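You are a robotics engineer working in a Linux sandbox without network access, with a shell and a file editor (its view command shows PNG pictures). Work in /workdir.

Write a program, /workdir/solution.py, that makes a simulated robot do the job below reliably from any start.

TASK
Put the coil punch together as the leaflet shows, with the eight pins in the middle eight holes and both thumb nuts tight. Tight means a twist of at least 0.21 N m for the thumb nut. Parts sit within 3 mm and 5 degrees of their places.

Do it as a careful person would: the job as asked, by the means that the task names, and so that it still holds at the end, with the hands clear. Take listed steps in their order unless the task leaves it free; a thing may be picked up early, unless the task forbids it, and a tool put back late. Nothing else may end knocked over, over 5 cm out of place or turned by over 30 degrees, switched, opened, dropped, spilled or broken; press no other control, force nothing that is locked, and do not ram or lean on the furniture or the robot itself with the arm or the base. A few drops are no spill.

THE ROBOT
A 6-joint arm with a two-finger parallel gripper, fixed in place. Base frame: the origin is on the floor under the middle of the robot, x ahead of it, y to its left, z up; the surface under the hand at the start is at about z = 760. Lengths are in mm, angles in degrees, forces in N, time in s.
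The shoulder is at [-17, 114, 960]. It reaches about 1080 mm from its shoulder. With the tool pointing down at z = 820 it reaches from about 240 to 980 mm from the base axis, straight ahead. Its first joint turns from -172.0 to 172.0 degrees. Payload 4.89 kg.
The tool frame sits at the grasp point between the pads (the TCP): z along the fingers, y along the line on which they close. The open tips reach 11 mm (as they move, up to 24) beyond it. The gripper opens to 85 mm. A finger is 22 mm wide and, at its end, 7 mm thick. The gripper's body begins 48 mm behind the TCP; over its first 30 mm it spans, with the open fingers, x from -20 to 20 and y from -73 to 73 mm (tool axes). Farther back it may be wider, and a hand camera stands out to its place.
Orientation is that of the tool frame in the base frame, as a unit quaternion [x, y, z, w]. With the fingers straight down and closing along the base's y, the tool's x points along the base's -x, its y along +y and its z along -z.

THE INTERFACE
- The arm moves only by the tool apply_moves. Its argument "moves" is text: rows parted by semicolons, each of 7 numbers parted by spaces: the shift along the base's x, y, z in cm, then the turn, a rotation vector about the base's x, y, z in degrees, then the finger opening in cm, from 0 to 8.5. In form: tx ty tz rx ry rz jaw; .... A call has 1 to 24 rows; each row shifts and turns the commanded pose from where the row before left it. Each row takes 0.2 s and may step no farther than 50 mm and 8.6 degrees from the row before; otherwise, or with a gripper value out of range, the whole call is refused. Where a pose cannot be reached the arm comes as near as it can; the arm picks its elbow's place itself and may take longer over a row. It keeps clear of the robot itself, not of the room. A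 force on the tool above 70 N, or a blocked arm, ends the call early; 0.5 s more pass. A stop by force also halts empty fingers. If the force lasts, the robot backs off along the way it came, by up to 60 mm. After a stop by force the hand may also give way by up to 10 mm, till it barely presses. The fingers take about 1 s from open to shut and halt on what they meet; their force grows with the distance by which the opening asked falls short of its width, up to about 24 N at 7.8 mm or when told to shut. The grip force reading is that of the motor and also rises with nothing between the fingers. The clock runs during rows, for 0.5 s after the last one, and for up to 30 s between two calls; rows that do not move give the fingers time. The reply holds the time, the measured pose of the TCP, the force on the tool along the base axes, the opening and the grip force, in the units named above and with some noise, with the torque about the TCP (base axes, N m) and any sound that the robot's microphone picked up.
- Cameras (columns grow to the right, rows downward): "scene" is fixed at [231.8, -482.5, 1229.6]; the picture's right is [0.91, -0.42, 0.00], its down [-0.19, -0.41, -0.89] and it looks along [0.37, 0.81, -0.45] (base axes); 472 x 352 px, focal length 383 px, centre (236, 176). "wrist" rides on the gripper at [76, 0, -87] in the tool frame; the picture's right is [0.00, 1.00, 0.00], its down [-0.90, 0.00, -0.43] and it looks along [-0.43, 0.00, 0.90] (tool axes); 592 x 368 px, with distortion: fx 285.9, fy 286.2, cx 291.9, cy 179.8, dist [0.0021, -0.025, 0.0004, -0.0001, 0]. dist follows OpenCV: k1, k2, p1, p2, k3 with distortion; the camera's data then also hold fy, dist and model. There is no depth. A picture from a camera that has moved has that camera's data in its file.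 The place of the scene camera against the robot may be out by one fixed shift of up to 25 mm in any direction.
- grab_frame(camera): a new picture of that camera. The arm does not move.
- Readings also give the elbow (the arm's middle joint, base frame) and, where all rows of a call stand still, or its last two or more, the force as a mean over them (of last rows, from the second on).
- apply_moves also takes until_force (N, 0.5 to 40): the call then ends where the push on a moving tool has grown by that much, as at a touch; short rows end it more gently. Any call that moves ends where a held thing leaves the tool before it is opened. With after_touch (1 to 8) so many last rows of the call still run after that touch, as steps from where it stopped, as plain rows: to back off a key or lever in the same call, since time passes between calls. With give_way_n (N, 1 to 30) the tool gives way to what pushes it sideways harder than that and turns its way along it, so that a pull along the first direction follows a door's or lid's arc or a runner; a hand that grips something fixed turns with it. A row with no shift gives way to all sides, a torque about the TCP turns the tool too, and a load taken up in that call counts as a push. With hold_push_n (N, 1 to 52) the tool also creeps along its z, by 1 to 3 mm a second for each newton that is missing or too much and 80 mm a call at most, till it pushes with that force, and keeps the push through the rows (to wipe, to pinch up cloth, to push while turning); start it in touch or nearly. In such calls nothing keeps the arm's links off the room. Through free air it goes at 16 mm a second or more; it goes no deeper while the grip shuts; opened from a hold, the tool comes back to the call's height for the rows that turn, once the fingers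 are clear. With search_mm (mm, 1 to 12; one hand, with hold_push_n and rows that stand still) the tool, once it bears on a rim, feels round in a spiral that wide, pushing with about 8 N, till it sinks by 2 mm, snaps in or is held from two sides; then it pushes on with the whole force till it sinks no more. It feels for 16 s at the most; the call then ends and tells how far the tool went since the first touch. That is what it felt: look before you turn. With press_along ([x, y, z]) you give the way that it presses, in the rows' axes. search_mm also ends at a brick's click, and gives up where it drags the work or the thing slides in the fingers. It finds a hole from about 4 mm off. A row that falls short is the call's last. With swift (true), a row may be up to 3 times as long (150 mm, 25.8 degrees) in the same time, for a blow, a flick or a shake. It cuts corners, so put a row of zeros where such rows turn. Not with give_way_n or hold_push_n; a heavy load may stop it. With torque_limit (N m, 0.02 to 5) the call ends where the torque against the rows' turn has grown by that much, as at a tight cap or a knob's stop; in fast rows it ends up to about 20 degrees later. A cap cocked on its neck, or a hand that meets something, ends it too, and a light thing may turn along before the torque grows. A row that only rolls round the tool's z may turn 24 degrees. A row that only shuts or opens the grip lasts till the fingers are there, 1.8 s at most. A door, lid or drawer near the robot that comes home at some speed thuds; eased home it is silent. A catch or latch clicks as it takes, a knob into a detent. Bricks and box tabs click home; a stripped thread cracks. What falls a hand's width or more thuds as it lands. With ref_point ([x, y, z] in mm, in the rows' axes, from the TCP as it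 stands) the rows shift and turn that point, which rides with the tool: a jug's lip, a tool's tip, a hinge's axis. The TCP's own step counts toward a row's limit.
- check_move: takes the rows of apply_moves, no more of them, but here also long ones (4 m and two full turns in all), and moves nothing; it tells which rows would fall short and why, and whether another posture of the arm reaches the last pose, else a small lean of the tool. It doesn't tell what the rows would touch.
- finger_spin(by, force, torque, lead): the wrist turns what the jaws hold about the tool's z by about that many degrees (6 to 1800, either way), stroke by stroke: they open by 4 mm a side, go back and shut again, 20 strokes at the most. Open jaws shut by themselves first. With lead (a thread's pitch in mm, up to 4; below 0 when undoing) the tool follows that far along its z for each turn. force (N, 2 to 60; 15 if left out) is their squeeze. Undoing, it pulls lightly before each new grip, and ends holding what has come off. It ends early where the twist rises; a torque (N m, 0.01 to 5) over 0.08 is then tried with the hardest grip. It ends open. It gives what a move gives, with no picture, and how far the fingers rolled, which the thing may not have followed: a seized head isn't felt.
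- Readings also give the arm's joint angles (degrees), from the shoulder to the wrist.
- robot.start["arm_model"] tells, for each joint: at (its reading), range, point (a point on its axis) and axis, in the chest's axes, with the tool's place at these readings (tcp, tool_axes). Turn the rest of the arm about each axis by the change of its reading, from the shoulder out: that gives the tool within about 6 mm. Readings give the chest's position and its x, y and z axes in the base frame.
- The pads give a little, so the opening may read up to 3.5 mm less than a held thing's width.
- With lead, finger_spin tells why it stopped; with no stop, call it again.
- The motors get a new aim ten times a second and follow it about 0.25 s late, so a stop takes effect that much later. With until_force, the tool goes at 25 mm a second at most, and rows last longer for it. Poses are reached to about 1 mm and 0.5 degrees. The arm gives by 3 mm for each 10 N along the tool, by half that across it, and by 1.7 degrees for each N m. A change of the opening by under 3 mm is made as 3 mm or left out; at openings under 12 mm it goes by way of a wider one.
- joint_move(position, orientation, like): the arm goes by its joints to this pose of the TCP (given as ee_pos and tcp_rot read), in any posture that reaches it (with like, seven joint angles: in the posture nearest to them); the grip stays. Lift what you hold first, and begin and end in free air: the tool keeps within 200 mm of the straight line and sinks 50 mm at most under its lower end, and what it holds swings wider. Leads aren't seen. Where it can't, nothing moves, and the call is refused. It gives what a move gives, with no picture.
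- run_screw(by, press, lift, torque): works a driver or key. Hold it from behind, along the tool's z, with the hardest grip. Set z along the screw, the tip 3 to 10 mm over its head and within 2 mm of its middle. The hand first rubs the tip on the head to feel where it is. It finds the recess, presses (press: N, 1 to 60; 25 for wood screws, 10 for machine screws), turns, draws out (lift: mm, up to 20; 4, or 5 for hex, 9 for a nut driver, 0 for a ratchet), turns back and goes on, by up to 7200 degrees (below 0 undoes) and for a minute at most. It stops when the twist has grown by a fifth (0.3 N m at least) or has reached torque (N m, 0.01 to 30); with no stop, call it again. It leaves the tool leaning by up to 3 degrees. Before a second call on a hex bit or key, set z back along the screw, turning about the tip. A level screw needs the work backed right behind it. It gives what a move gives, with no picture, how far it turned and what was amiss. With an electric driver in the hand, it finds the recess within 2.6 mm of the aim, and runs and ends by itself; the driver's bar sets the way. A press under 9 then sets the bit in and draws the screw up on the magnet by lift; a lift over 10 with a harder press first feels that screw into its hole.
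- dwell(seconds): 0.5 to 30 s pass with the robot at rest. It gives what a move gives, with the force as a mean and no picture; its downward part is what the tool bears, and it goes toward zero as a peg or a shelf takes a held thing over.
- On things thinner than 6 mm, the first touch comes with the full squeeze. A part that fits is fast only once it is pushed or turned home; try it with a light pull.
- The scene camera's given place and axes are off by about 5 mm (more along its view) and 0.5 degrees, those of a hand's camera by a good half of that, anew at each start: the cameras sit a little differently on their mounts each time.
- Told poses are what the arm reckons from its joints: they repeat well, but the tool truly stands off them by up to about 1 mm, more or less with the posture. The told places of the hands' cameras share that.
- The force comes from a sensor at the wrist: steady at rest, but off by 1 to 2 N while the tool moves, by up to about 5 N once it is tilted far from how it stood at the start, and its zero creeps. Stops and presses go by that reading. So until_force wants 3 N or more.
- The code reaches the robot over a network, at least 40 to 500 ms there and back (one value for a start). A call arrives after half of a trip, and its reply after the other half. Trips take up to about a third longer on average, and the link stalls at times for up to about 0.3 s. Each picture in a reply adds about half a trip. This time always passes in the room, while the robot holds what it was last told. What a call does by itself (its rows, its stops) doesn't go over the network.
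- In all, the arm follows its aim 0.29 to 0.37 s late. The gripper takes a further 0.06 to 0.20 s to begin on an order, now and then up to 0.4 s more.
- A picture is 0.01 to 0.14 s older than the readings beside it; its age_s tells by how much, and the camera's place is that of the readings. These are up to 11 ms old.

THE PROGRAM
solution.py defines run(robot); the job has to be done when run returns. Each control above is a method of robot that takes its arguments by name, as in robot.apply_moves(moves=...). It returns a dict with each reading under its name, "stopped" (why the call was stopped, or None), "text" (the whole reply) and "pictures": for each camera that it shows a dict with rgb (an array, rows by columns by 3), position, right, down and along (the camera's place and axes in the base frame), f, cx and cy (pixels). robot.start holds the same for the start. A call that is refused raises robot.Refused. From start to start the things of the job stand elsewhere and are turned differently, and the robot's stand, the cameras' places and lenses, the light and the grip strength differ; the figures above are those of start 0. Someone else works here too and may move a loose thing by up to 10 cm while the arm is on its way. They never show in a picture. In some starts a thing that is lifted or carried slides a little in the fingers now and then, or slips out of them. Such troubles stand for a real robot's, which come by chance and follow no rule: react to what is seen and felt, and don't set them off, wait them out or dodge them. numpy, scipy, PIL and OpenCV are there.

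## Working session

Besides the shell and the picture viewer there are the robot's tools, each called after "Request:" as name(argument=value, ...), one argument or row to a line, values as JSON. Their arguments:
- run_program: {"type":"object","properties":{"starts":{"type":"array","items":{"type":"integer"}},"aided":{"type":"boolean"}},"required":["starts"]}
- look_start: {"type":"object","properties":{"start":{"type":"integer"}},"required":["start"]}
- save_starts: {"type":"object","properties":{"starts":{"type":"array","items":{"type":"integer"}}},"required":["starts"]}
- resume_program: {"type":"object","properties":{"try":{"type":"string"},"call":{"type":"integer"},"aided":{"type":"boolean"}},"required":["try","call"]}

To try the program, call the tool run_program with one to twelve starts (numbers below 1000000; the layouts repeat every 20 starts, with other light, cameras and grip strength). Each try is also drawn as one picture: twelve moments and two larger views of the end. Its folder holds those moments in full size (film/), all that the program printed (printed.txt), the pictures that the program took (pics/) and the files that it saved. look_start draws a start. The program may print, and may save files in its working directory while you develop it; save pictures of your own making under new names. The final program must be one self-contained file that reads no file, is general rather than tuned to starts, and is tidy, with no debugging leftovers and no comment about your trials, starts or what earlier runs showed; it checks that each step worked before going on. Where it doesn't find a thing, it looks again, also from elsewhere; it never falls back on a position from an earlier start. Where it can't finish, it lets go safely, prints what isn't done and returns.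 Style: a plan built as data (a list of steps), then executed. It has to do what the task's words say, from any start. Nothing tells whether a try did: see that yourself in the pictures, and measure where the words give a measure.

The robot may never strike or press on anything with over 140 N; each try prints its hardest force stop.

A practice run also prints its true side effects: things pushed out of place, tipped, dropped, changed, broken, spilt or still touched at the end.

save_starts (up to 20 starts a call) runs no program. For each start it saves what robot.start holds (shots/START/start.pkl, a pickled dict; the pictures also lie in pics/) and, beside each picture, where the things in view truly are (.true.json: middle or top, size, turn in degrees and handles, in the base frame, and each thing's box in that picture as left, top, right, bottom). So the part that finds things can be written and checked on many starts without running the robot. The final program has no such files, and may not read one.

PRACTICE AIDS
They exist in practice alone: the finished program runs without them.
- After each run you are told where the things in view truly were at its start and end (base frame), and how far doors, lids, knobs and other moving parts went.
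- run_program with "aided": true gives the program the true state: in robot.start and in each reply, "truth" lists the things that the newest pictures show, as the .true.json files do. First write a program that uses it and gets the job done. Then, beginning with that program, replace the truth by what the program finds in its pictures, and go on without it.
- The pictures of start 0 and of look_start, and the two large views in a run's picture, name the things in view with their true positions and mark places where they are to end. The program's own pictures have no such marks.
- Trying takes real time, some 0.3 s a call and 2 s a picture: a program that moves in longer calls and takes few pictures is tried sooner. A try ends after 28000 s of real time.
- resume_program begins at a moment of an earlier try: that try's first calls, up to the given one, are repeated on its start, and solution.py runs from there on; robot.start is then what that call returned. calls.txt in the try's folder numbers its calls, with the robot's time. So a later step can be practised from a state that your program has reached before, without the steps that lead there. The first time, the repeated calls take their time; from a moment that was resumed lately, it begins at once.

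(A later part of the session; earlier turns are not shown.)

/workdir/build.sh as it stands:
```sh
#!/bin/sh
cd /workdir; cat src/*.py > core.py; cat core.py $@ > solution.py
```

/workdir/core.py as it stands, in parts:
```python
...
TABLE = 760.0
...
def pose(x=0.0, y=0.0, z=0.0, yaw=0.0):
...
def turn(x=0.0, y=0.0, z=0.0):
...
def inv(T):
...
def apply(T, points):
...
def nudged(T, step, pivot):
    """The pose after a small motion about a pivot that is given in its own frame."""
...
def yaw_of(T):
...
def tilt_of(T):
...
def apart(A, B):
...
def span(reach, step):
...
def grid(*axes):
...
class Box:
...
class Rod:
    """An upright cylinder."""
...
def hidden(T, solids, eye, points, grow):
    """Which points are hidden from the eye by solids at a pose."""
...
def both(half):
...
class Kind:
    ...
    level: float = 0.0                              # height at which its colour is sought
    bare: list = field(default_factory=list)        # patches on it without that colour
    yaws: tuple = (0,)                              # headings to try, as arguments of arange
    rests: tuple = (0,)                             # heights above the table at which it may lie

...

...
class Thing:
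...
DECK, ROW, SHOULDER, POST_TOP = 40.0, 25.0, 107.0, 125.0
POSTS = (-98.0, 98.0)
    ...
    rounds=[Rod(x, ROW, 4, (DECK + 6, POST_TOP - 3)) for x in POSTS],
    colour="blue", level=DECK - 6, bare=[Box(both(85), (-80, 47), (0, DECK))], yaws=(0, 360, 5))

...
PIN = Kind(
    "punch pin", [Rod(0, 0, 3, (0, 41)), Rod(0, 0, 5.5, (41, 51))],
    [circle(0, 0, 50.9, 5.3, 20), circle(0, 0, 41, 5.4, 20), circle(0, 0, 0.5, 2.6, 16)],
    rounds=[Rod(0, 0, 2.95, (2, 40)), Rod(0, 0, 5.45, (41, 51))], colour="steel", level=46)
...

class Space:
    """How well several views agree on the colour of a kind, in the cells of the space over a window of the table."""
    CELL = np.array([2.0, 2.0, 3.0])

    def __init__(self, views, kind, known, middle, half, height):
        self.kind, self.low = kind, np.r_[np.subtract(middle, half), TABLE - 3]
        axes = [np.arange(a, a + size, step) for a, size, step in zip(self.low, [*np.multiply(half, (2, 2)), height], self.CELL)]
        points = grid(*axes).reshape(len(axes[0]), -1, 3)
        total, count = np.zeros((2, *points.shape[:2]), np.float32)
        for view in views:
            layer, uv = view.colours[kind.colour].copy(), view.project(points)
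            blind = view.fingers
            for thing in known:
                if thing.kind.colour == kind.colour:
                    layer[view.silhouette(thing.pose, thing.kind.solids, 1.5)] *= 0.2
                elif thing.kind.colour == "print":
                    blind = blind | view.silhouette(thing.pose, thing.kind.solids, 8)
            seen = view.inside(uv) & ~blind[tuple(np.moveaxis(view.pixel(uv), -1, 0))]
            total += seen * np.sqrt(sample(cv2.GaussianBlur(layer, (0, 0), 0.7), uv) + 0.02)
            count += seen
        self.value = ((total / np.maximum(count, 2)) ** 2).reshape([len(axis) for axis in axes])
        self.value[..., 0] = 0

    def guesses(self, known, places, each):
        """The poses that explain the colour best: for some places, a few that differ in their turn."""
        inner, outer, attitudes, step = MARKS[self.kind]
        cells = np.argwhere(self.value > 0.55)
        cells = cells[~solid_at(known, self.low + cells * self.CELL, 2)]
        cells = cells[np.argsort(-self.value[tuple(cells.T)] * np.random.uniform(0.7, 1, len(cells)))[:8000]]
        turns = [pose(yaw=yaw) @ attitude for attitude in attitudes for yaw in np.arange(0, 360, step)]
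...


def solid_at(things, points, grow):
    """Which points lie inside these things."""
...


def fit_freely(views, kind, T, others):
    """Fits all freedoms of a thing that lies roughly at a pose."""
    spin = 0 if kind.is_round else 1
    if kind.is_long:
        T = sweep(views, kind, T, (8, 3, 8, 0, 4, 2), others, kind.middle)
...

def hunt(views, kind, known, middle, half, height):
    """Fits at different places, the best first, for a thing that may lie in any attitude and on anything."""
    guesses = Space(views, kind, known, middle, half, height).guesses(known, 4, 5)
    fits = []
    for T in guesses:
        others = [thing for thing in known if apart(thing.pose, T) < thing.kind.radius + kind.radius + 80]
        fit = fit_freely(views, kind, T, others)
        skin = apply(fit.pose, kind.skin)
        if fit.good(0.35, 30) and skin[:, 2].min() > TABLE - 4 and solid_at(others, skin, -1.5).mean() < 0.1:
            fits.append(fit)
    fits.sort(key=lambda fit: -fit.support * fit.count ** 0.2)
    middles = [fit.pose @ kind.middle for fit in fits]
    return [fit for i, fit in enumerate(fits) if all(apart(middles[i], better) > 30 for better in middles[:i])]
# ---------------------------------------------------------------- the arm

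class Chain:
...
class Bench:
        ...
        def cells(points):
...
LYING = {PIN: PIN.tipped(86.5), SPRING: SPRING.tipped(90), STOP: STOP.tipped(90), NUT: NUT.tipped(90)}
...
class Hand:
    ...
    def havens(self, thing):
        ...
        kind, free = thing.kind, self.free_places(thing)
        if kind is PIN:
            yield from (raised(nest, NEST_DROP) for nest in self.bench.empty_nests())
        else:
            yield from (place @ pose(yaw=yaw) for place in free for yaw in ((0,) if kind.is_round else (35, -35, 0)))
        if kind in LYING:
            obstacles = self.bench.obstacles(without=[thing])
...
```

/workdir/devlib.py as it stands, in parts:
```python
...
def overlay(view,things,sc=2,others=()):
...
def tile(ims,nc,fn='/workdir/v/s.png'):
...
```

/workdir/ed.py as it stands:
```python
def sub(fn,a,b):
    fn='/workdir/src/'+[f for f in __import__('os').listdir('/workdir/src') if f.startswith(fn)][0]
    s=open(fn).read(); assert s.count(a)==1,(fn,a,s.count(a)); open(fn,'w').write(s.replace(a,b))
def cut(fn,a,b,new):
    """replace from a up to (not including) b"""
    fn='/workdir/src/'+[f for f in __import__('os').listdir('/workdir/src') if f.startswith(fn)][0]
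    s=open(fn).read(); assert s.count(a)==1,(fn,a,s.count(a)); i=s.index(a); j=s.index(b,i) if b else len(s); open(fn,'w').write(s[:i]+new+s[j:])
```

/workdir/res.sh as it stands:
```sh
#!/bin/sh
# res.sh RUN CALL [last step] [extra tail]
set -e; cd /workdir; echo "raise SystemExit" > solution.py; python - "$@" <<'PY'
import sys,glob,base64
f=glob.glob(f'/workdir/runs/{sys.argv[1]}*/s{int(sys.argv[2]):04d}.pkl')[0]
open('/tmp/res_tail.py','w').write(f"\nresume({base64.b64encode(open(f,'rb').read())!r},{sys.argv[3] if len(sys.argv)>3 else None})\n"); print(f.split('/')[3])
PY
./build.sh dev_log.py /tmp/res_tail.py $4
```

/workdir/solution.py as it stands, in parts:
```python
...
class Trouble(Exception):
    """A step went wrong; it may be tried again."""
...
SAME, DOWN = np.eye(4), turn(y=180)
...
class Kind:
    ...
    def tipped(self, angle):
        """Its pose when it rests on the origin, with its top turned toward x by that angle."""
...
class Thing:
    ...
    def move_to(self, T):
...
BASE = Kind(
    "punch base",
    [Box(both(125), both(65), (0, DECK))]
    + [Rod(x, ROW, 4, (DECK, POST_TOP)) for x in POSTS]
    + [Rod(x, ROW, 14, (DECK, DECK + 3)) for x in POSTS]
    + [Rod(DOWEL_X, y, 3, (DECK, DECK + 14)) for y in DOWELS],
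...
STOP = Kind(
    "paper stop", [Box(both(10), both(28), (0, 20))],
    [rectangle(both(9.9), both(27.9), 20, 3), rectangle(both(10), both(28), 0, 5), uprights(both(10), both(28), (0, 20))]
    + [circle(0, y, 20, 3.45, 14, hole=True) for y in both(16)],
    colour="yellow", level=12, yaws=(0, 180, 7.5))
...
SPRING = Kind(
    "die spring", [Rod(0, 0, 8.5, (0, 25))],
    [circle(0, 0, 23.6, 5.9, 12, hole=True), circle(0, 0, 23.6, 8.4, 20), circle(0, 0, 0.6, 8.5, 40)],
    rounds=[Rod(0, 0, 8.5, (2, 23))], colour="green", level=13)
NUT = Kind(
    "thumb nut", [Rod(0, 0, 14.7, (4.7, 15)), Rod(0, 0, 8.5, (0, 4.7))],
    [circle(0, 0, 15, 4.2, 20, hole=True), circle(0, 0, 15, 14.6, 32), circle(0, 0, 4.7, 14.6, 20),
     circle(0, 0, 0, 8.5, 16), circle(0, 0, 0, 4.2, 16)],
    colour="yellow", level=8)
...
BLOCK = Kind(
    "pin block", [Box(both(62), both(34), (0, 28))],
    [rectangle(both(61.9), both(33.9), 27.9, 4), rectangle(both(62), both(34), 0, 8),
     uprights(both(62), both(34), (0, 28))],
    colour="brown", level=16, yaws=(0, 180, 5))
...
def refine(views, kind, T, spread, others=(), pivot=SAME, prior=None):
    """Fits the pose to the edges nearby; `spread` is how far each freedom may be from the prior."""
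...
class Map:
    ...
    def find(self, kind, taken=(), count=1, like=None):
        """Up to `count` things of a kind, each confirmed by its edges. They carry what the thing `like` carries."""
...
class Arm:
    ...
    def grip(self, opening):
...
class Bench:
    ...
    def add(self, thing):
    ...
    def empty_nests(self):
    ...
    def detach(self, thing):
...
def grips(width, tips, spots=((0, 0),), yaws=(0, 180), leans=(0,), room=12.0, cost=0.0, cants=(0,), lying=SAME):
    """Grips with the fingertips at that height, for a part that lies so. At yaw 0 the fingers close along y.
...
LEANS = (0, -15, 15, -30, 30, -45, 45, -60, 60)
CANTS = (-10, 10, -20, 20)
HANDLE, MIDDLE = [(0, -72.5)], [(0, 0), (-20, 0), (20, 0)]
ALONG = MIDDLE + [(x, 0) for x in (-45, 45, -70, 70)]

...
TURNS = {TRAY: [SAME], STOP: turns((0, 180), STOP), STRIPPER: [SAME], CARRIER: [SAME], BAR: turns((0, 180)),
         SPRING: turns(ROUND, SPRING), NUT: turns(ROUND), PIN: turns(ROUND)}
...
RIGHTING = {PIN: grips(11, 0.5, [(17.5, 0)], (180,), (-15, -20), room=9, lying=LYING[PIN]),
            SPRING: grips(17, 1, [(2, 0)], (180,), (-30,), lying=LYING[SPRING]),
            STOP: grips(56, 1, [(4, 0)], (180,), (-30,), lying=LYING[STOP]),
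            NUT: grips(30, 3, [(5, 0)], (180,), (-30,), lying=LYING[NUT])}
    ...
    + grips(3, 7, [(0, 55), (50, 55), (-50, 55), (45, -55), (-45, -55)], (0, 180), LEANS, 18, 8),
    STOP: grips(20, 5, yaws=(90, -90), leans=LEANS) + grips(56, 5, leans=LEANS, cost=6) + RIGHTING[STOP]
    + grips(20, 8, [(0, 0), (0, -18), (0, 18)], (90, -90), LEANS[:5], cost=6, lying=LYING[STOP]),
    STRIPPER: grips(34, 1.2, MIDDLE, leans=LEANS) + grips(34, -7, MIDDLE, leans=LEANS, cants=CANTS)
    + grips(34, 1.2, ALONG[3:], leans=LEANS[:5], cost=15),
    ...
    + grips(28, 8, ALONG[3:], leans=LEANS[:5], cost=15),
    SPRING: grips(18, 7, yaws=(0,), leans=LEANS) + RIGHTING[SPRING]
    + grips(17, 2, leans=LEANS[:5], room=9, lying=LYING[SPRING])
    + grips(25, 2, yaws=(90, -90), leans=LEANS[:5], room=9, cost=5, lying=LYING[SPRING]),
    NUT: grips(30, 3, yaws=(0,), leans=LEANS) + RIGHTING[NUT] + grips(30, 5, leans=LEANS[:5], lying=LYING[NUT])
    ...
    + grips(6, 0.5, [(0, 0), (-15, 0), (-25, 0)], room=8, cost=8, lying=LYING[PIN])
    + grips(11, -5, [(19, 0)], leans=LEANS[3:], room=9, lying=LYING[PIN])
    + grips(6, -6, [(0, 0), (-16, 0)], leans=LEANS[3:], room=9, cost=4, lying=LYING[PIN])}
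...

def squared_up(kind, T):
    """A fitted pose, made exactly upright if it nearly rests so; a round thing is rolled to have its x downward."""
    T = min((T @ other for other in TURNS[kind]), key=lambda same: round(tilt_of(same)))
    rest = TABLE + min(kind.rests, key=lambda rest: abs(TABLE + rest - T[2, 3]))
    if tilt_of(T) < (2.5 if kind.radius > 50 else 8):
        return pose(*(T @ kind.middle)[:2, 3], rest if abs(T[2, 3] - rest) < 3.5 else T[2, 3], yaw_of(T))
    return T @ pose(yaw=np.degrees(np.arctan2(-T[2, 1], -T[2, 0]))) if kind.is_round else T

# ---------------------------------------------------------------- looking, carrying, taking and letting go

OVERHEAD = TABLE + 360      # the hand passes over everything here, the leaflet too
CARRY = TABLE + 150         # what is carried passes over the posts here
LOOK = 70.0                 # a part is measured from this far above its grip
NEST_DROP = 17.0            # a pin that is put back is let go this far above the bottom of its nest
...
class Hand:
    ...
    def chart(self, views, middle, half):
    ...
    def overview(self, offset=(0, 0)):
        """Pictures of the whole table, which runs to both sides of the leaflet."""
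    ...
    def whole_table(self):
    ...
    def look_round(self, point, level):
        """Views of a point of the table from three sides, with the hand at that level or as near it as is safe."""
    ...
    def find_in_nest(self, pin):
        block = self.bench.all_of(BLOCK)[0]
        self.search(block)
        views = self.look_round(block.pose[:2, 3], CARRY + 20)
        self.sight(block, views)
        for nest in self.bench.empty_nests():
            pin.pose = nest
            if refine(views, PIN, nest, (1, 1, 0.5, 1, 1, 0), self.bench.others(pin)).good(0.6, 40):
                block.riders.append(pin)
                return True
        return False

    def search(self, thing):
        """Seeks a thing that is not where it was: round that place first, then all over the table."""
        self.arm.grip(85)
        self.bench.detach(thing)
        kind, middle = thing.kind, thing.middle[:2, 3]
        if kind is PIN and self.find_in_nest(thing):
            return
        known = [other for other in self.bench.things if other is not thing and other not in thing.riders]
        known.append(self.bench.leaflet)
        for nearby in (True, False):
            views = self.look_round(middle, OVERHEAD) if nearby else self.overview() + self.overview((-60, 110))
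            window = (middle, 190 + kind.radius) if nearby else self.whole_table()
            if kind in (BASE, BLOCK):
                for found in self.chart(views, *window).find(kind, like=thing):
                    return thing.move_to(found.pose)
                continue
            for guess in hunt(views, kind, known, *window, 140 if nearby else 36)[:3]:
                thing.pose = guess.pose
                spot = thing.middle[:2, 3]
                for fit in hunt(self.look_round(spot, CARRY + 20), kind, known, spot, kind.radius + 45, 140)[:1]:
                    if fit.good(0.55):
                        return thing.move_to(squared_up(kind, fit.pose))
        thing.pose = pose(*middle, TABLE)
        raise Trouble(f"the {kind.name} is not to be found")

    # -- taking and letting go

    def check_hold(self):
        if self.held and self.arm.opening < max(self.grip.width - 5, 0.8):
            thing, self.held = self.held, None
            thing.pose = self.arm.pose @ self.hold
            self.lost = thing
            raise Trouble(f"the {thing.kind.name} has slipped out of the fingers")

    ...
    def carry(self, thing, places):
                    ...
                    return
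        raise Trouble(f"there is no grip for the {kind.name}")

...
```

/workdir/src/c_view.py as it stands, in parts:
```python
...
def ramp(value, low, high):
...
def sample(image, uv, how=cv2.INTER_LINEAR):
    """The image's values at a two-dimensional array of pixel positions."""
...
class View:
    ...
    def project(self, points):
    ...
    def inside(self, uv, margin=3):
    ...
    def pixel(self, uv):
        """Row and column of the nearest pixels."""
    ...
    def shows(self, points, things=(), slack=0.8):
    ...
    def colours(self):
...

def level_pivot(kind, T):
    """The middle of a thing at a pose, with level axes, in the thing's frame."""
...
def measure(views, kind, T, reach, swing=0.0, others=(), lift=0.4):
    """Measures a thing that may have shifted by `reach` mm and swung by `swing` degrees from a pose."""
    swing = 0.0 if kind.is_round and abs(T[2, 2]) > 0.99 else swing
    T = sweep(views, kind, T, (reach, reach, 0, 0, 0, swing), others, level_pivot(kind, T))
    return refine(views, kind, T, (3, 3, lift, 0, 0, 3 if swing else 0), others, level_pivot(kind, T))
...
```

View /workdir/v/s.png

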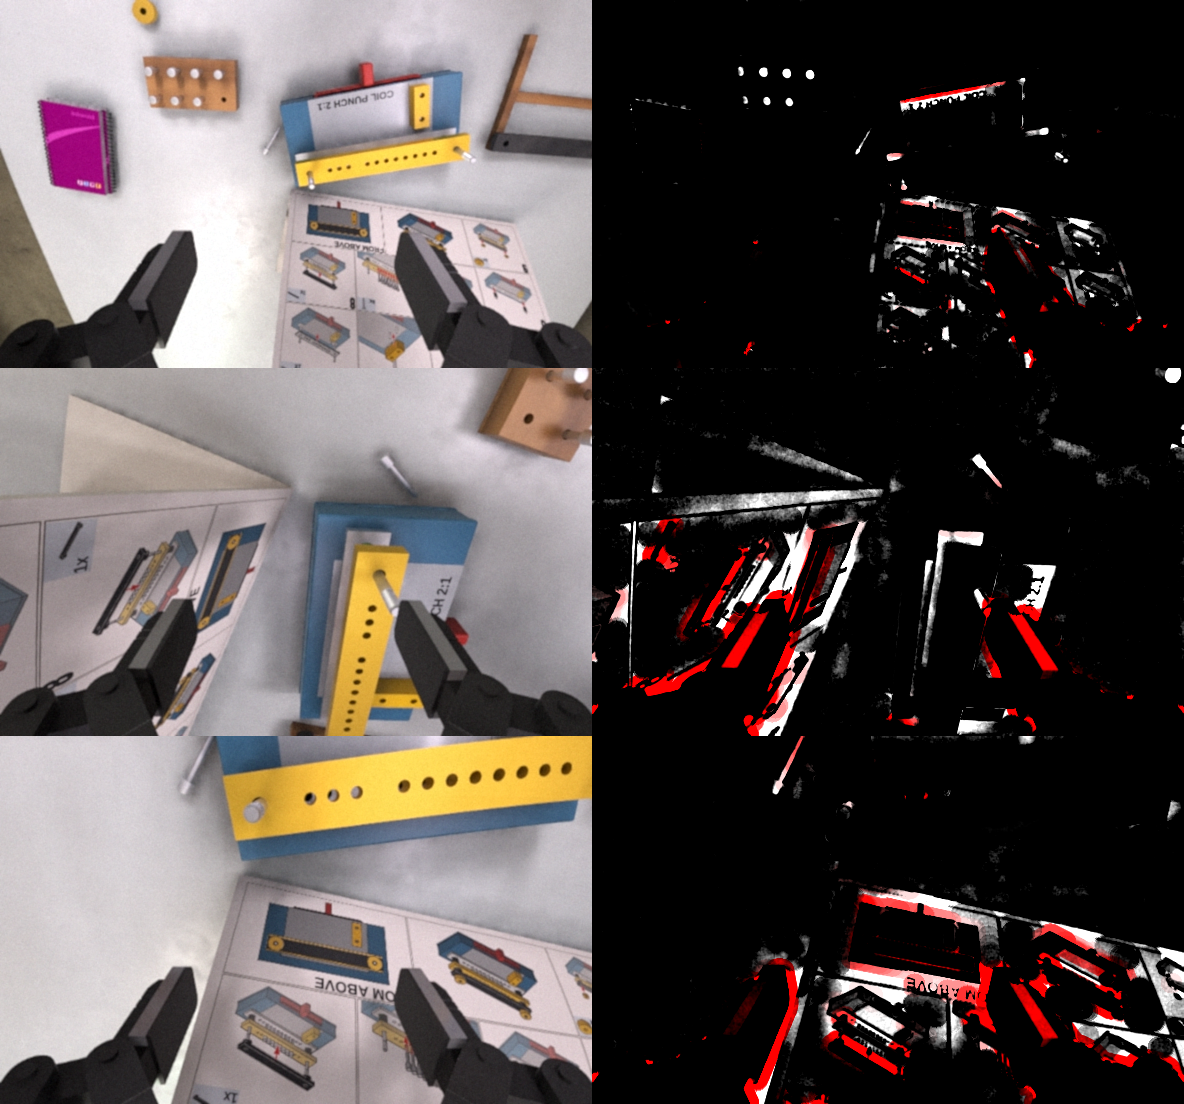

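```bash
cd /workdir && python - <<'E'
from ed import *
sub('b','''    bare: list = field(default_factory=list)        # patches on it without that colour
''','''    bare: list = field(default_factory=list)        # patches on it without that colour
    glints: list = field(default_factory=list)      # patches on it that look like a steel pin
''')
sub('b','''    colour="blue", level=DECK - 6, bare=[Box(both(85), (-80, 47), (0, DECK))], yaws=(0, 360, 5))''',
'''    colour="blue", level=DECK - 6, bare=[Box(both(85), (-80, 47), (0, DECK))], yaws=(0, 360, 5),
    glints=[Box(both(62), (-65, -46), (DECK - 1, DECK))] + [Rod(x, ROW, 4, (DECK, POST_TOP)) for x in POSTS])''')
cut('d2','class Space:','    def guesses','''class Space:
    """How well several views agree on the colour of a kind, in the free space over a window of the table."""
    CELL = np.array([2.0, 2.0, 3.0])

    def __init__(self, views, kind, known, middle, half, height):
        self.kind, self.low = kind, np.r_[np.subtract(middle, half), TABLE - 3]
        size = np.r_[np.multiply(half, (2, 2)), height]
        axes = [np.arange(*limits) for limits in zip(self.low, self.low + size, self.CELL)]
        points = grid(*axes).reshape(len(axes[0]), -1, 3)
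        total, count = np.zeros((2, *points.shape[:2]), np.float32)
        for view in views:
            layer, blind = view.colours[kind.colour].copy(), view.fingers
            for thing in known:
                alike = thing.kind.solids if thing.kind.colour == kind.colour else thing.kind.glints * (kind is PIN)
                if alike:
                    layer[view.silhouette(thing.pose, alike, 1.5)] *= 0.2
                if thing.kind.colour == "print":
                    blind = blind | view.silhouette(thing.pose, thing.kind.solids, 8)
            uv = view.project(points)
            seen = view.inside(uv) & ~blind[tuple(np.moveaxis(view.pixel(uv), -1, 0))]
            total += seen * np.sqrt(sample(cv2.GaussianBlur(layer, (0, 0), 0.7), uv) + 0.02)
            count += seen
        value = (total / np.maximum(count, 2)) ** 2
        coloured = np.nonzero(value > 0.1)
        value[coloured] *= ~buried(known, points[coloured])
        self.value = value.reshape([len(axis) for axis in axes])

''')
sub('d2','''    def guesses(self, known, places, each):''','''    def guesses(self, places, each):''')
sub('d2','''        cells = cells[~solid_at(known, self.low + cells * self.CELL, 2)]
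''','')
sub('d2','''def solid_at(things''','''def buried(things, points):
    """Which points lie in or under the table or these things."""
    covered = points[:, 2] < TABLE - 1
    for thing in things:
        near = np.linalg.norm(points[:, :2] - thing.pose[:2, 3], axis=1) < thing.kind.radius + 50
        covered[near] |= hidden(thing.pose, thing.kind.solids, thing.pose[:3, 3] + (0.01, 0.01, 1e6), points[near], -1)
    return covered


def solid_at(things''')
cut('d2','def hunt(',None,'''def hunt(views, kind, known, middle, half, height):
    """Fits at different places, the best first, for a thing that may lie in any attitude and on anything."""
    fits = []
    for T in Space(views, kind, known, middle, half, height).guesses(5, 4):
        others = [thing for thing in known if apart(thing.pose, T) < thing.kind.radius + kind.radius + 80]
        fit = fit_freely(views, kind, T, others)
        skin = apply(fit.pose, kind.skin)
        if skin[:, 2].min() > TABLE + 4 and not solid_at(others, skin - (0, 0, 3), 1).any():
            fit.support *= 0.8
        if fit.good(0.35, 30) and skin[:, 2].min() > TABLE - 4 and solid_at(others, skin, -1.5).mean() < 0.1:
            fits.append(fit)
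    fits.sort(key=lambda fit: -fit.support * fit.count ** 0.2)
    middles = [fit.pose @ kind.middle for fit in fits]
    return [fit for i, fit in enumerate(fits) if all(apart(middles[i], better) > 30 for better in middles[:i])]
''')
E
./build.sh && OMP_NUM_THREADS=1 python t_h.py 035
```

```text
035_start54 14 punch pin 3 v 4.4s TRUE {(858.0, -11.0, 765.0): (86, 62.0)} 
     [857. -11. 767.] t97 y-38 0.48/243
035_start54 17 punch pin 3 v 1.3s TRUE {(858.0, -11.0, 765.0): (86, 62.0)} 
     
035_start54 20 punch pin 24 v 28.1s TRUE {(858.0, -11.0, 765.0): (86, 62.0)} 
     [859. -17. 765.] t81 y152 0.43/1295
035_start54 44 punch pin 3 v 0.9s TRUE {(858.0, -11.0, 765.0): (86, 62.0)} 
     
035_start54 47 punch pin 3 v 0.9s TRUE {(858.0, -11.0, 765.0): (86, 62.0)} 
     
035_start54 56 punch pin 3 v 3.9s TRUE {(858.0, -11.0, 765.0): (86, 62.0)} 
     [858. -11. 767.] t93 y147 0.54/218 | [786.  51. 818.] t144 y96 0.41/204
035_start54 59 punch pin 3 v 1.0s TRUE {(858.0, -11.0, 765.0): (86, 62.0)} 
     
035_start54 62 punch pin 3 v 1.3s TRUE {(858.0, -11.0, 765.0): (86, 62.0)} 
     
```

```bash
cd /workdir && cat > t1.py <<'E'
from t_h import *
ims=[]
for n in (17,59,62):
    *a,tr=case('035',n); views,kind,known=a[:3]; a[3]=np.array([858,-11.]); a[4]=50
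    for T in Space(*a).guesses(1,4):
        others=[t for t in known if apart(t.pose,T)<t.kind.radius+kind.radius+80]
        f=fit_freely(views,kind,T,others); print(n,(T@kind.middle)[:3,3].round(),round(tilt_of(T)),round(yaw_of(T)),'->',fmt(f,kind))
    f=hunt(*a)[0]
    if n!=59:
      for v in views:
        u=v.project(np.array([858.,-11,765])).round().astype(int); im=overlay(v,[Thing(kind,f.pose)],3,known); im=np.pad(im,((150,150),(150,150),(0,0)))
        u=np.clip(u,0,(591,367))*3; ims.append(im[u[1]+30:u[1]+270,u[0]+30:u[0]+270])
tile(ims,6)
E
OMP_NUM_THREADS=1 python t1.py
```

```text
17 [856.  23. 871.] 26 0 -> [855.  27. 873.] t24 y5 0.30/175
17 [852.  25. 871.] 146 180 -> [852.  27. 870.] t146 y177 0.31/153
17 [852.  23. 862.] 123 150 -> [856.  18. 862.] t135 y159 0.29/167Traceback (most recent call last):
  File "/workdir/t1.py", line 8, in <module>
    f=hunt(*a)[0]
      ~~~~~~~~^^^
IndexError: list index out of range
```

View /workdir/v/s.png

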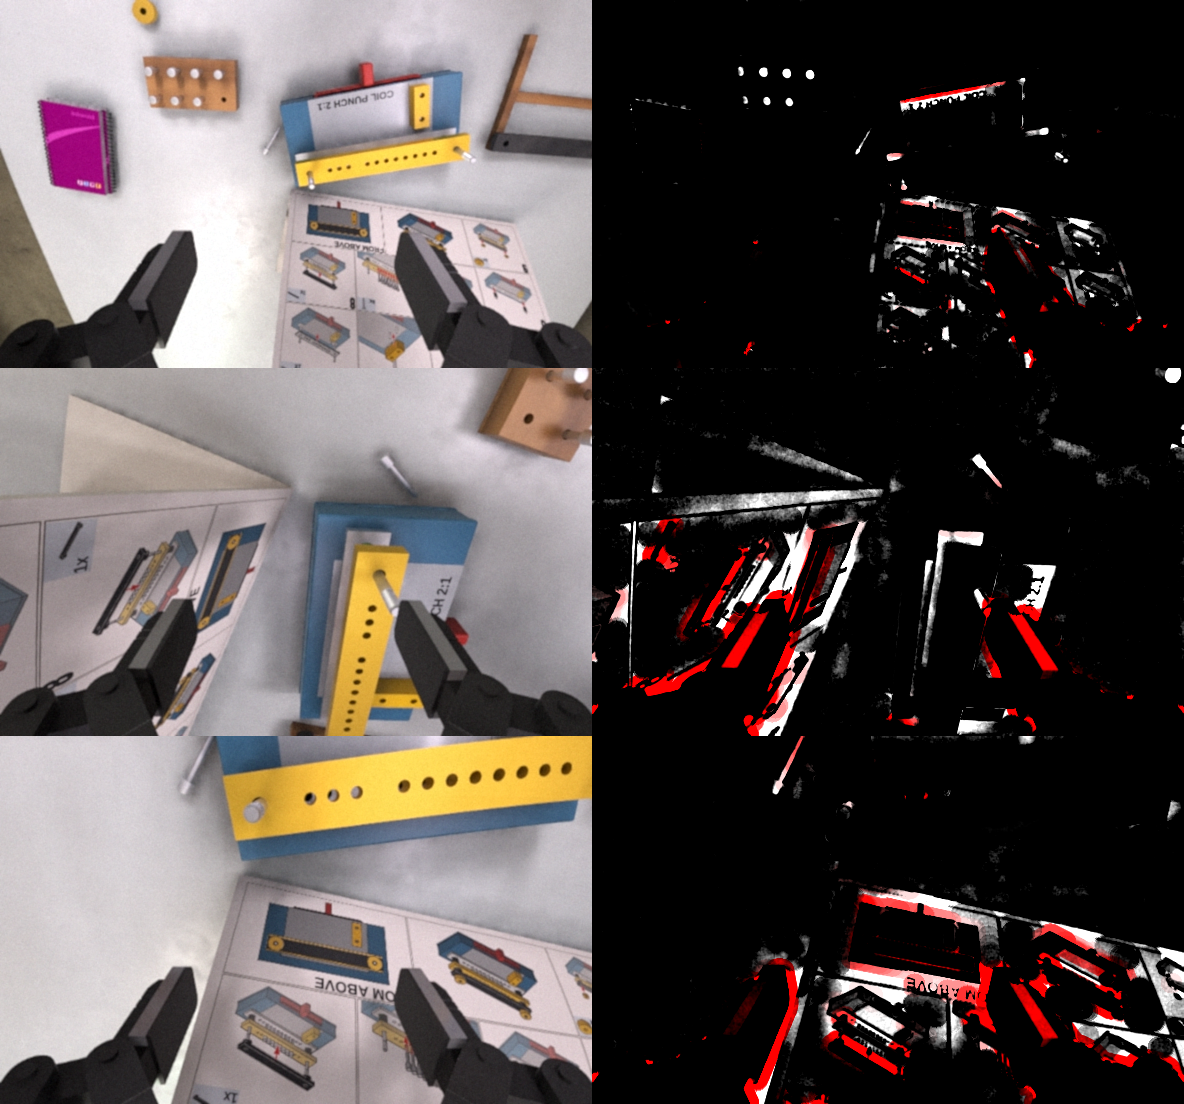

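```bash
cd /workdir && python - <<'E'
from ed import *
cut('d2','class Space:','    def guesses','''class Space:
    """How well several views agree on the colour of a kind, in the cells of the space over a window of the table."""
    CELL = np.array([2.0, 2.0, 3.0])

    def __init__(self, views, kind, known, middle, half, height):
        self.kind, self.low = kind, np.r_[np.subtract(middle, half), TABLE]
        size = np.r_[np.multiply(half, (2, 2)), height]
        axes = [np.arange(*limits) for limits in zip(self.low, self.low + size, self.CELL)]
        points = grid(*axes)
        layers = [self.layer(view, known) for view in views]
        cells = np.flatnonzero(sum(self.read(view, layer, points) > 0.15 for view, layer in zip(views, layers)) > 1)
        points, total, count = points[cells], 0, 0
        for view, layer in zip(views, layers):
            colour = self.read(view, layer, points)
            seen = colour >= 0
            seen[seen] = view.shows(points[seen], [thing for thing in known if thing.kind.colour != "print"], -0.5)
            total, count = total + seen * np.sqrt(abs(colour) + 0.02), count + seen
        self.value = np.zeros([len(axis) for axis in axes], np.float32)
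        self.value.flat[cells] = (total / np.maximum(count, 2)) ** 2

    def layer(self, view, known):
        """The colour in a view, damped on known things that have it too, and -1 on the fingers and the leaflet."""
        layer = cv2.GaussianBlur(view.colours[self.kind.colour], (0, 0), 0.7)
        for thing in known:
            alike = thing.kind.solids if thing.kind.colour == self.kind.colour else thing.kind.glints * (self.kind is PIN)
            if alike:
                layer[view.silhouette(thing.pose, alike, 1.5)] *= 0.2
            if thing.kind.colour == "print":
                layer[view.silhouette(thing.pose, thing.kind.solids, 8)] = -1
        return np.where(view.fingers, -1, layer)

    @staticmethod
    def read(view, layer, points):
        uv = view.project(points)
        return np.where(view.inside(uv), layer[tuple(view.pixel(uv).T)], -1)

''')
cut('d2','def buried(','def solid_at','')
E
./build.sh && OMP_NUM_THREADS=1 python t_h.py 035:14,20,56 &&  OMP_NUM_THREADS=1 python t1.py
```

```text
035_start54 14 punch pin 3 v 3.9s TRUE {(858.0, -11.0, 765.0): (86, 62.0)} 
     [858. -12. 765.] t97 y-35 0.53/244 | [787.  53. 814.] t142 y101 0.46/201
035_start54 20 punch pin 24 v 26.2s TRUE {(858.0, -11.0, 765.0): (86, 62.0)} 
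     [859. -17. 765.] t81 y152 0.43/1295
035_start54 56 punch pin 3 v 3.7s TRUE {(858.0, -11.0, 765.0): (86, 62.0)} 
     [860. -14. 775.] t124 y-31 0.51/257 | [786.  51. 818.] t144 y96 0.41/204
17 [858. -11. 766.] 74 -24 -> [857. -14. 761.] t70 y-29 0.48/153
17 [868. -17. 763.] 98 156 -> [860. -14. 768.] t103 y158 0.42/154
17 [860. -11. 772.] 110 -30 -> [855. -11. 769.] t101 y-35 0.48/149
17 [864. -13. 772.] 134 162 -> [860. -12. 772.] t136 y165 0.39/164
59 [858. -11. 769.] 63 -24 -> [857. -13. 763.] t67 y-29 0.42/154
59 [868. -17. 766.] 98 156 -> [861. -17. 756.] t99 y158 0.43/170
59 [858. -11. 769.] 110 -36 -> [858.  -6. 767.] t103 y-37 0.53/146
59 [868. -13. 778.] 146 -54 -> [869. -15. 779.] t147 y-57 0.40/171
62 [860. -11. 769.] 63 -24 -> [856. -12. 766.] t70 y-29 0.42/154
62 [866. -13. 778.] 146 -54 -> [863. -12. 779.] t155 y-58 0.44/172
62 [858.  -9. 775.] 134 162 -> [859. -12. 775.] t139 y168 0.40/170
62 [866. -15. 766.] 98 156 -> [859. -14. 765.] t104 y156 0.38/164
```

```bash
cd /workdir && cat > t1.py <<'E'
from t_h import *
ims=[]
for n in (17,56):
    *a,tr=case('035',n); views,kind,known=a[:3]
    T0=pose(858,-11,TABLE,-28)@LYING[PIN]; 
    for T0 in (pose(858,-11,TABLE,-28)@LYING[PIN],pose(858,-11,TABLE,152)@LYING[PIN]):
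        f=measure(views,kind,T0,4,5,known); print(n,fmt(f,kind))
    f=measure(views,kind,pose(858,-11,TABLE,-28)@LYING[PIN],4,5,known)
    for v in views:
        sc=4 if n==17 else 6
        u=v.project(np.array([858.,-11,765])).round().astype(int); im=overlay(v,[Thing(kind,f.pose)],sc,known); im=np.pad(im,((150,150),(150,150),(0,0)))
        u=np.clip(u,0,(591,367))*sc; ims.append(im[u[1]:u[1]+300,u[0]:u[0]+300])
tile(ims,3)
E
OMP_NUM_THREADS=1 python t1.py
```

```text
17 [856. -12. 764.] t86 y-34 0.46/149
17 [855. -13. 765.] t87 y155 0.44/133
56 [857. -13. 765.] t87 y-33 0.62/238
56 [858. -14. 764.] t87 y157 0.47/247
```

View /workdir/v/s.png

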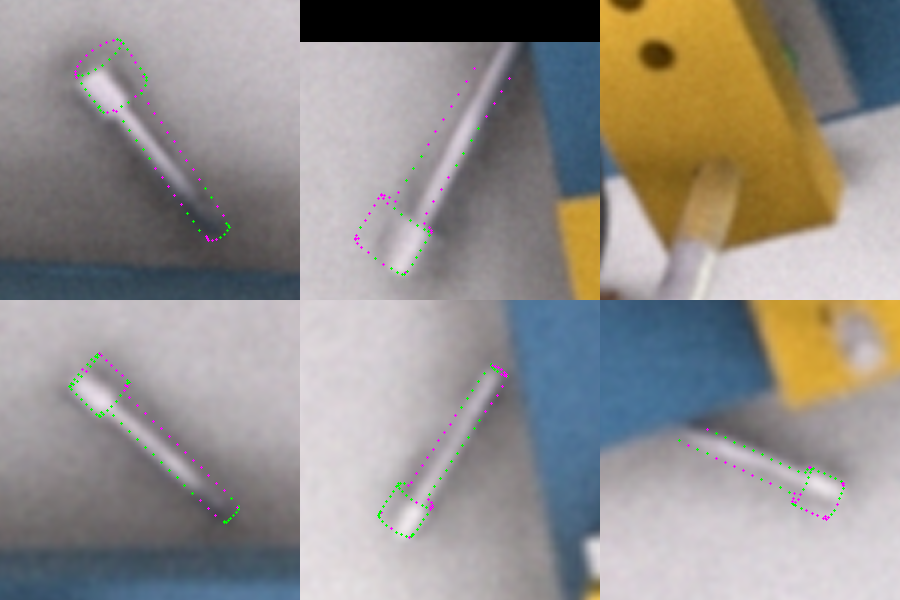

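```bash
cd /workdir && python - <<'E'
from ed import *
sub('c','''def level_pivot(kind, T):''','''def trace_pin(views, T, spread, others=()):
    """Fits a fallen pin by its gleam, as its outline fades into its shadow. Freedoms: x, y, z, tilt, heading."""
    along, across = np.arange(-5, 58, 2.0) / 51, span(7.5, 1.25)
    gleam = ramp(abs(across) - np.where(along > 0.8, 3.8, 1.8)[:, None], 0.8, -0.8) * (abs(along - 0.5) < 0.5)[:, None]
    rows = [view.shows(apply(T, np.outer(along, (0, 0, 51))), others, -0.5) for view in views]
    usable = [(view, seen) for view, seen in zip(views, rows) if seen.mean() > 0.4]
    if not usable:
        return Fit(T, 0.0, 0)
    best = np.r_[(T @ PIN.middle)[:3, 3], tilt_of(T), np.degrees(np.arctan2(T[1, 2], T[0, 2]))]
    dice = np.random.default_rng(0)
    for scale in 0.7 ** np.arange(10):
        trials = best + np.vstack([np.zeros(5), dice.normal(size=(150, 5))]) * spread * scale
        middle, (tilt, heading) = trials[:, :3], np.radians(trials[:, 3:].T)
        half = 25.5 * np.c_[np.sin(tilt) * np.cos(heading), np.sin(tilt) * np.sin(heading), np.cos(tilt)]
        scores = []
        for view, seen in usable:
            side = np.cross(half, middle - view.eye)
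            side /= np.linalg.norm(side, axis=1, keepdims=True)
            tip, head, edge = (view.project(p)[:, None, None] for p in (middle - half, middle + half, middle + half + side))
            uv = tip + (head - tip) * along[seen, None, None] + (edge - head) * across[:, None]
            light = sample(view.colours["steel"], uv.reshape(len(trials), -1, 2))
            wanted = gleam[seen].ravel() - gleam[seen].mean()
            scores.append(light @ wanted / len(wanted) / wanted.std() / np.hypot(light.std(1), 0.08))
        score = np.average(scores, 0, [seen.sum() for _, seen in usable])
        best = trials[score.argmax()]
    found = pose(*best[:3], best[4]) @ turn(y=best[3]) @ inv(PIN.middle)
    return Fit(found, float(score.max()), 2 * sum(seen.sum() for _, seen in usable))


def level_pivot(kind, T):''')
sub('c','''    swing = 0.0 if kind.is_round and abs(T[2, 2]) > 0.99 else swing
''','''    if kind is PIN and tilt_of(T) > 20:
        return trace_pin(views, T, (reach / 2, reach / 2, 0, 0, swing), others)
    swing = 0.0 if kind.is_round and abs(T[2, 2]) > 0.99 else swing
''')
sub('d2','''    spin = 0 if kind.is_round else 1
''','''    if kind is PIN:
        ends = (T, nudged(T, (0, 0, 0, 0, 180, 0), PIN.middle))
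        return max((trace_pin(views, end, (2.5, 2.5, 3, 14, 6), others) for end in ends), key=lambda fit: fit.support)
    spin = 0 if kind.is_round else 1
''')
E
cat > t1.py <<'E'
from t_h import *
for n in (17,59,62):
    *a,tr=case('035',n); views,kind,known=a[:3]; a[3]=np.array([858,-11.]); a[4]=50
    print(n,[fmt(f,kind) for f in hunt(*a)])
    for y in (-28,152): print('   ',[fmt(measure([v],kind,pose(861,-8,TABLE,y)@LYING[PIN],12,5,known),kind) for v in views])
E
./build.sh && OMP_NUM_THREADS=1 python t_h.py 035:14,20,56 &&  OMP_NUM_THREADS=1 python t1.py
```

```text
035_start54 14 punch pin 3 v 4.7s TRUE {(858.0, -11.0, 765.0): (86, 62.0)} 
     [858. -12. 767.] t87 y-29 0.77/192 | [791.  57. 817.] t38 y93 0.46/192
035_start54 20 punch pin 24 v 33.0s TRUE {(858.0, -11.0, 765.0): (86, 62.0)} 
     [860. -14. 767.] t95 y150 0.58/986
035_start54 56 punch pin 3 v 4.5s TRUE {(858.0, -11.0, 765.0): (86, 62.0)} 
     [858. -13. 766.] t88 y-29 0.80/184 | [791.  58. 817.] t140 y-84 0.46/174
17 ['[858. -11. 765.] t84 y-29 0.85/118']
    ['[857. -11. 765.] t86 y-30 0.83/64', '[859. -12. 765.] t86 y-29 0.89/56', '[861.  -8. 765.] t86 y-28 0.00/0']
    ['[867. -16. 765.] t86 y150 0.61/64', '[859. -12. 765.] t86 y148 0.79/54', '[861.  -8. 765.] t86 y152 0.00/0']
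59 ['[858. -11. 767.] t88 y-31 0.85/124']
    ['[857. -11. 765.] t86 y-29 0.85/64', '[859. -12. 765.] t86 y-30 0.90/50', '[861.  -8. 765.] t86 y-28 0.00/0']
    ['[858. -12. 765.] t86 y149 0.63/64', '[859. -12. 765.] t86 y148 0.88/50', '[861.  -8. 765.] t86 y152 0.00/0']
62 ['[858. -11. 767.] t88 y-30 0.86/128', '[852.  25. 862.] t39 y-25 0.42/132']
    ['[858. -11. 765.] t86 y-30 0.83/64', '[858. -12. 765.] t86 y-30 0.90/52', '[861.  -8. 765.] t86 y-28 0.00/0']
    ['[865. -16. 765.] t86 y149 0.61/64', '[859. -12. 765.] t86 y149 0.84/52', '[861.  -8. 765.] t86 y152 0.00/0']
```

```bash
cd /workdir && python - <<'E'
from ed import *
cut('f','def squared_up(',None,'''def squared_up(kind, T):
    """A fitted pose, made exact where the thing rests flat on the table or the deck. Round things have x downward."""
    if kind.is_round:
        T = T @ pose(yaw=np.degrees(np.arctan2(-T[2, 1], -T[2, 0])))
    restings = [SAME, LYING.get(kind, SAME), NUT.tipped(180) if kind is NUT else SAME]
    ground, resting = min(((T @ same @ inv(resting), resting) for resting in restings for same in TURNS[kind]),
                          key=lambda pair: round(tilt_of(pair[0])))
    if tilt_of(ground) > (2.5 if kind.radius > 50 else 9):
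        return T
    x, y, z = ground[:3, 3]
    level = min(np.add(TABLE, (*kind.rests, DECK)), key=lambda level: abs(level - z))
    return pose(x, y, level if abs(level - z) < 3.5 else z, yaw_of(ground)) @ resting
''')
sub('f','''    STOP: grips(20, 5, yaws=(90, -90), leans=LEANS) + grips(56, 5, leans=LEANS, cost=6) + RIGHTING[STOP]
''','''    STOP: grips(20, 5, yaws=(90, -90), leans=LEANS) + grips(56, 5, leans=LEANS, cost=6) + RIGHTING[STOP]
    + grips(56, 5, [(-6, 0), (6, 0)], cost=9) + grips(56, 5, [(-6, 0), (6, 0)], cost=9, lying=LYING[STOP])
''')
sub('f','''    SPRING: grips(18, 7, yaws=(0,), leans=LEANS) + RIGHTING[SPRING]
''','''    SPRING: grips(18, 7, yaws=(0,), leans=LEANS) + grips(18, 7, [(-7, 0), (7, 0)], (0,), cost=9) + RIGHTING[SPRING]
''')
sub('f','''grips(25, 2, yaws=(90, -90), leans=LEANS[:5], room=9, cost=5, lying=LYING[SPRING]),''','''grips(25, 2, ASIDE, (90, -90), room=9, cost=5, lying=LYING[SPRING]),''')
sub('f','''    + grips(11, -5, [(19, 0)]''','''    + grips(51, 0.3, ASIDE, (90, -90), room=10, cost=15, lying=LYING[PIN])
    + grips(11, -5, [(19, 0)]''')
sub('f','''HANDLE, MIDDLE = [(0, -72.5)], [(0, 0), (-20, 0), (20, 0)]
''','''HANDLE, MIDDLE, ASIDE = [(0, -72.5)], [(0, 0), (-20, 0), (20, 0)], [(0, 0), (0, -9), (0, 9)]
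''')
sub('d2','''        fit = fit_freely(views, kind, T, others)
''','''        nearest = sorted(views, key=lambda view: apart(view.tool, T))[:4]
        fit = fit_freely(nearest, kind, T, others)
''')
cut('g','    def search(self, thing):','    # -- taking and letting go','''    def search(self, thing):
        """Seeks a thing that is not where it was."""
        self.lost = thing
        self.arm.grip(85)
        self.bench.detach(thing)
        if not (thing.kind is PIN and self.find_in_nest(thing)):
            thing.move_to(self.track_down(thing))
        self.lost = None

    def track_down(self, thing):
        """The pose of a thing, sought round its last place first and then all over the table."""
        kind, middle = thing.kind, thing.middle[:2, 3]
        known = [other for other in self.bench.things if other is not thing and other not in thing.riders]
        known.append(self.bench.leaflet)
        for nearby in (True, False):
            views = self.look_round(middle, OVERHEAD) if nearby else self.overview() + self.overview((-60, 110))
            window = (middle, 190 + kind.radius) if nearby else self.whole_table()
            if kind in (BASE, BLOCK):
                for found in self.chart(views, *window).find(kind, like=thing):
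                    return found.pose
                continue
            for guess in hunt(views, kind, known, *window, 140 if nearby else 36)[:3]:
                thing.pose = guess.pose
                spot = thing.middle[:2, 3]
                for fit in hunt(self.look_round(spot, CARRY + 20), kind, known, spot, kind.radius + 45, 140)[:1]:
                    if fit.good(0.58):
                        return squared_up(kind, fit.pose)
        thing.pose = pose(*middle, TABLE)
        raise Trouble(f"the {kind.name} is not to be found")

''')
sub('g','''        self.search(block)
        views = self.look_round(block.pose[:2, 3], CARRY + 20)
''','''        block.move_to(self.track_down(block))
        views = self.look_round(block.pose[:2, 3], CARRY + 20)
''')
sub('g','''        for nest in self.bench.empty_nests():
            pin.pose = nest
            if refine(views, PIN, nest, (1, 1, 0.5, 1, 1, 0), self.bench.others(pin)).good(0.6, 40):
                block.riders.append(pin)
''','''        others = [thing for thing in self.bench.things if thing is not pin]
        for nest in self.bench.empty_nests():
            if refine(views, PIN, nest, (1, 1, 0.5, 1, 1, 0), others).good(0.6, 40):
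                pin.pose = nest
                block.riders.append(pin)
''')
sub('g','''        raise Trouble(f"there is no grip for the {kind.name}")''','''        self.lost = thing
        raise Trouble(f"there is no grip for the {kind.name}")''')
E
echo "_left.update({'punch pin':3})" > dev_x.py; ./res.sh 033_start54 304 10 "dev_chaos.py dev_x.py" && python -c "import ast;ast.parse(open('solution.py').read())"
```

```text
033_start54
```

Request:
resume_program(
  try="033_start54",
  call=304,
  aided=true,
)

```text
start 54: the program ran to its end; ended at 1654 s after 523 calls; force stops 0; side effects: none; picture: runs/036_start54/film.png
truly, at the start (base frame, mm): punch base middle [833.0, 137.0, 823.0], turned -78.0 degrees; chip tray middle [917.0, -126.0, 775.0], turned -100.0 degrees; paper stop middle [672.0, 57.0, 770.0], turned -113.0 degrees; stripper plate middle [716.0, 445.0, 777.0], turned -92.0 degrees; pin carrier middle [781.0, 443.0, 780.0], turned -92.0 degrees; pressure bar middle [846.0, 440.0, 784.0], turned -92.0 degrees; punch pin middle [757.0, -78.0, 790.0], turned -91.0 degrees; punch pin middle [756.0, -108.0, 790.0], turned -91.0 degrees; punch pin middle [756.0, -138.0, 790.0], turned -91.0 degrees; punch pin middle [755.0, -168.0, 790.0], turned -91.0 degrees; punch pin middle [793.0, -78.0, 790.0], turned -91.0 degrees; punch pin middle [792.0, -108.0, 790.0], turned -91.0 degrees; punch pin middle [792.0, -138.0, 790.0], turned -91.0 degrees; punch pin middle [791.0, -168.0, 790.0], turned -91.0 degrees; die spring middle [669.0, 194.0, 772.0], turned -58.0 degrees; die spring middle [1055.0, -63.0, 772.0], turned 11.0 degrees
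truly, at the end (base frame, mm): punch base middle [833.0, 137.0, 823.0], turned -78.0 degrees; chip tray middle [808.0, 132.0, 783.0], turned -78.0 degrees; paper stop middle [789.0, 192.0, 810.0], turned -78.0 degrees; stripper plate middle [858.0, 142.0, 806.0], turned -78.0 degrees; pin carrier middle [858.0, 143.0, 840.0], turned -78.0 degrees; pressure bar middle [846.0, 440.0, 784.0], turned -92.0 degrees; punch pin middle [848.0, 186.0, 831.0], turned 82.0 degrees; punch pin middle [756.0, -108.0, 790.0], turned -91.0 degrees; punch pin middle [756.0, -138.0, 790.0], turned -91.0 degrees; punch pin middle [755.0, -168.0, 790.0], turned -91.0 degrees; punch pin middle [851.0, 174.0, 831.0], turned -4.0 degrees; punch pin middle [889.0, 144.0, 805.0], turned -171.0 degrees; punch pin middle [792.0, -139.0, 790.0], turned -91.0 degrees; punch pin middle [791.0, -169.0, 790.0], turned -91.0 degrees; die spring middle [837.0, 237.0, 821.0], turned -67.0 degrees; die spring middle [878.0, 46.0, 821.0], turned 68.0 degrees
pin 1 in its hole: the punch pin has slipped out of the fingers
pin 1 in its hole: the punch pin has slipped out of the fingers
pin 1 in its hole: the punch pin has slipped out of the fingers
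pin 3 in its hole: the punch pin sticks on its way down
pin 3 in its hole: the base is not where it was
pin 3 in its hole: the punch pin cannot be made out in the fingers
pin 3 in its hole: the punch pin cannot be made out in the fingers
pin 3 in its hole: the punch pin cannot be made out in the fingers
pin 3 in its hole: the punch pin cannot be made out in the fingers
Not done: pin 3 in its hole
```

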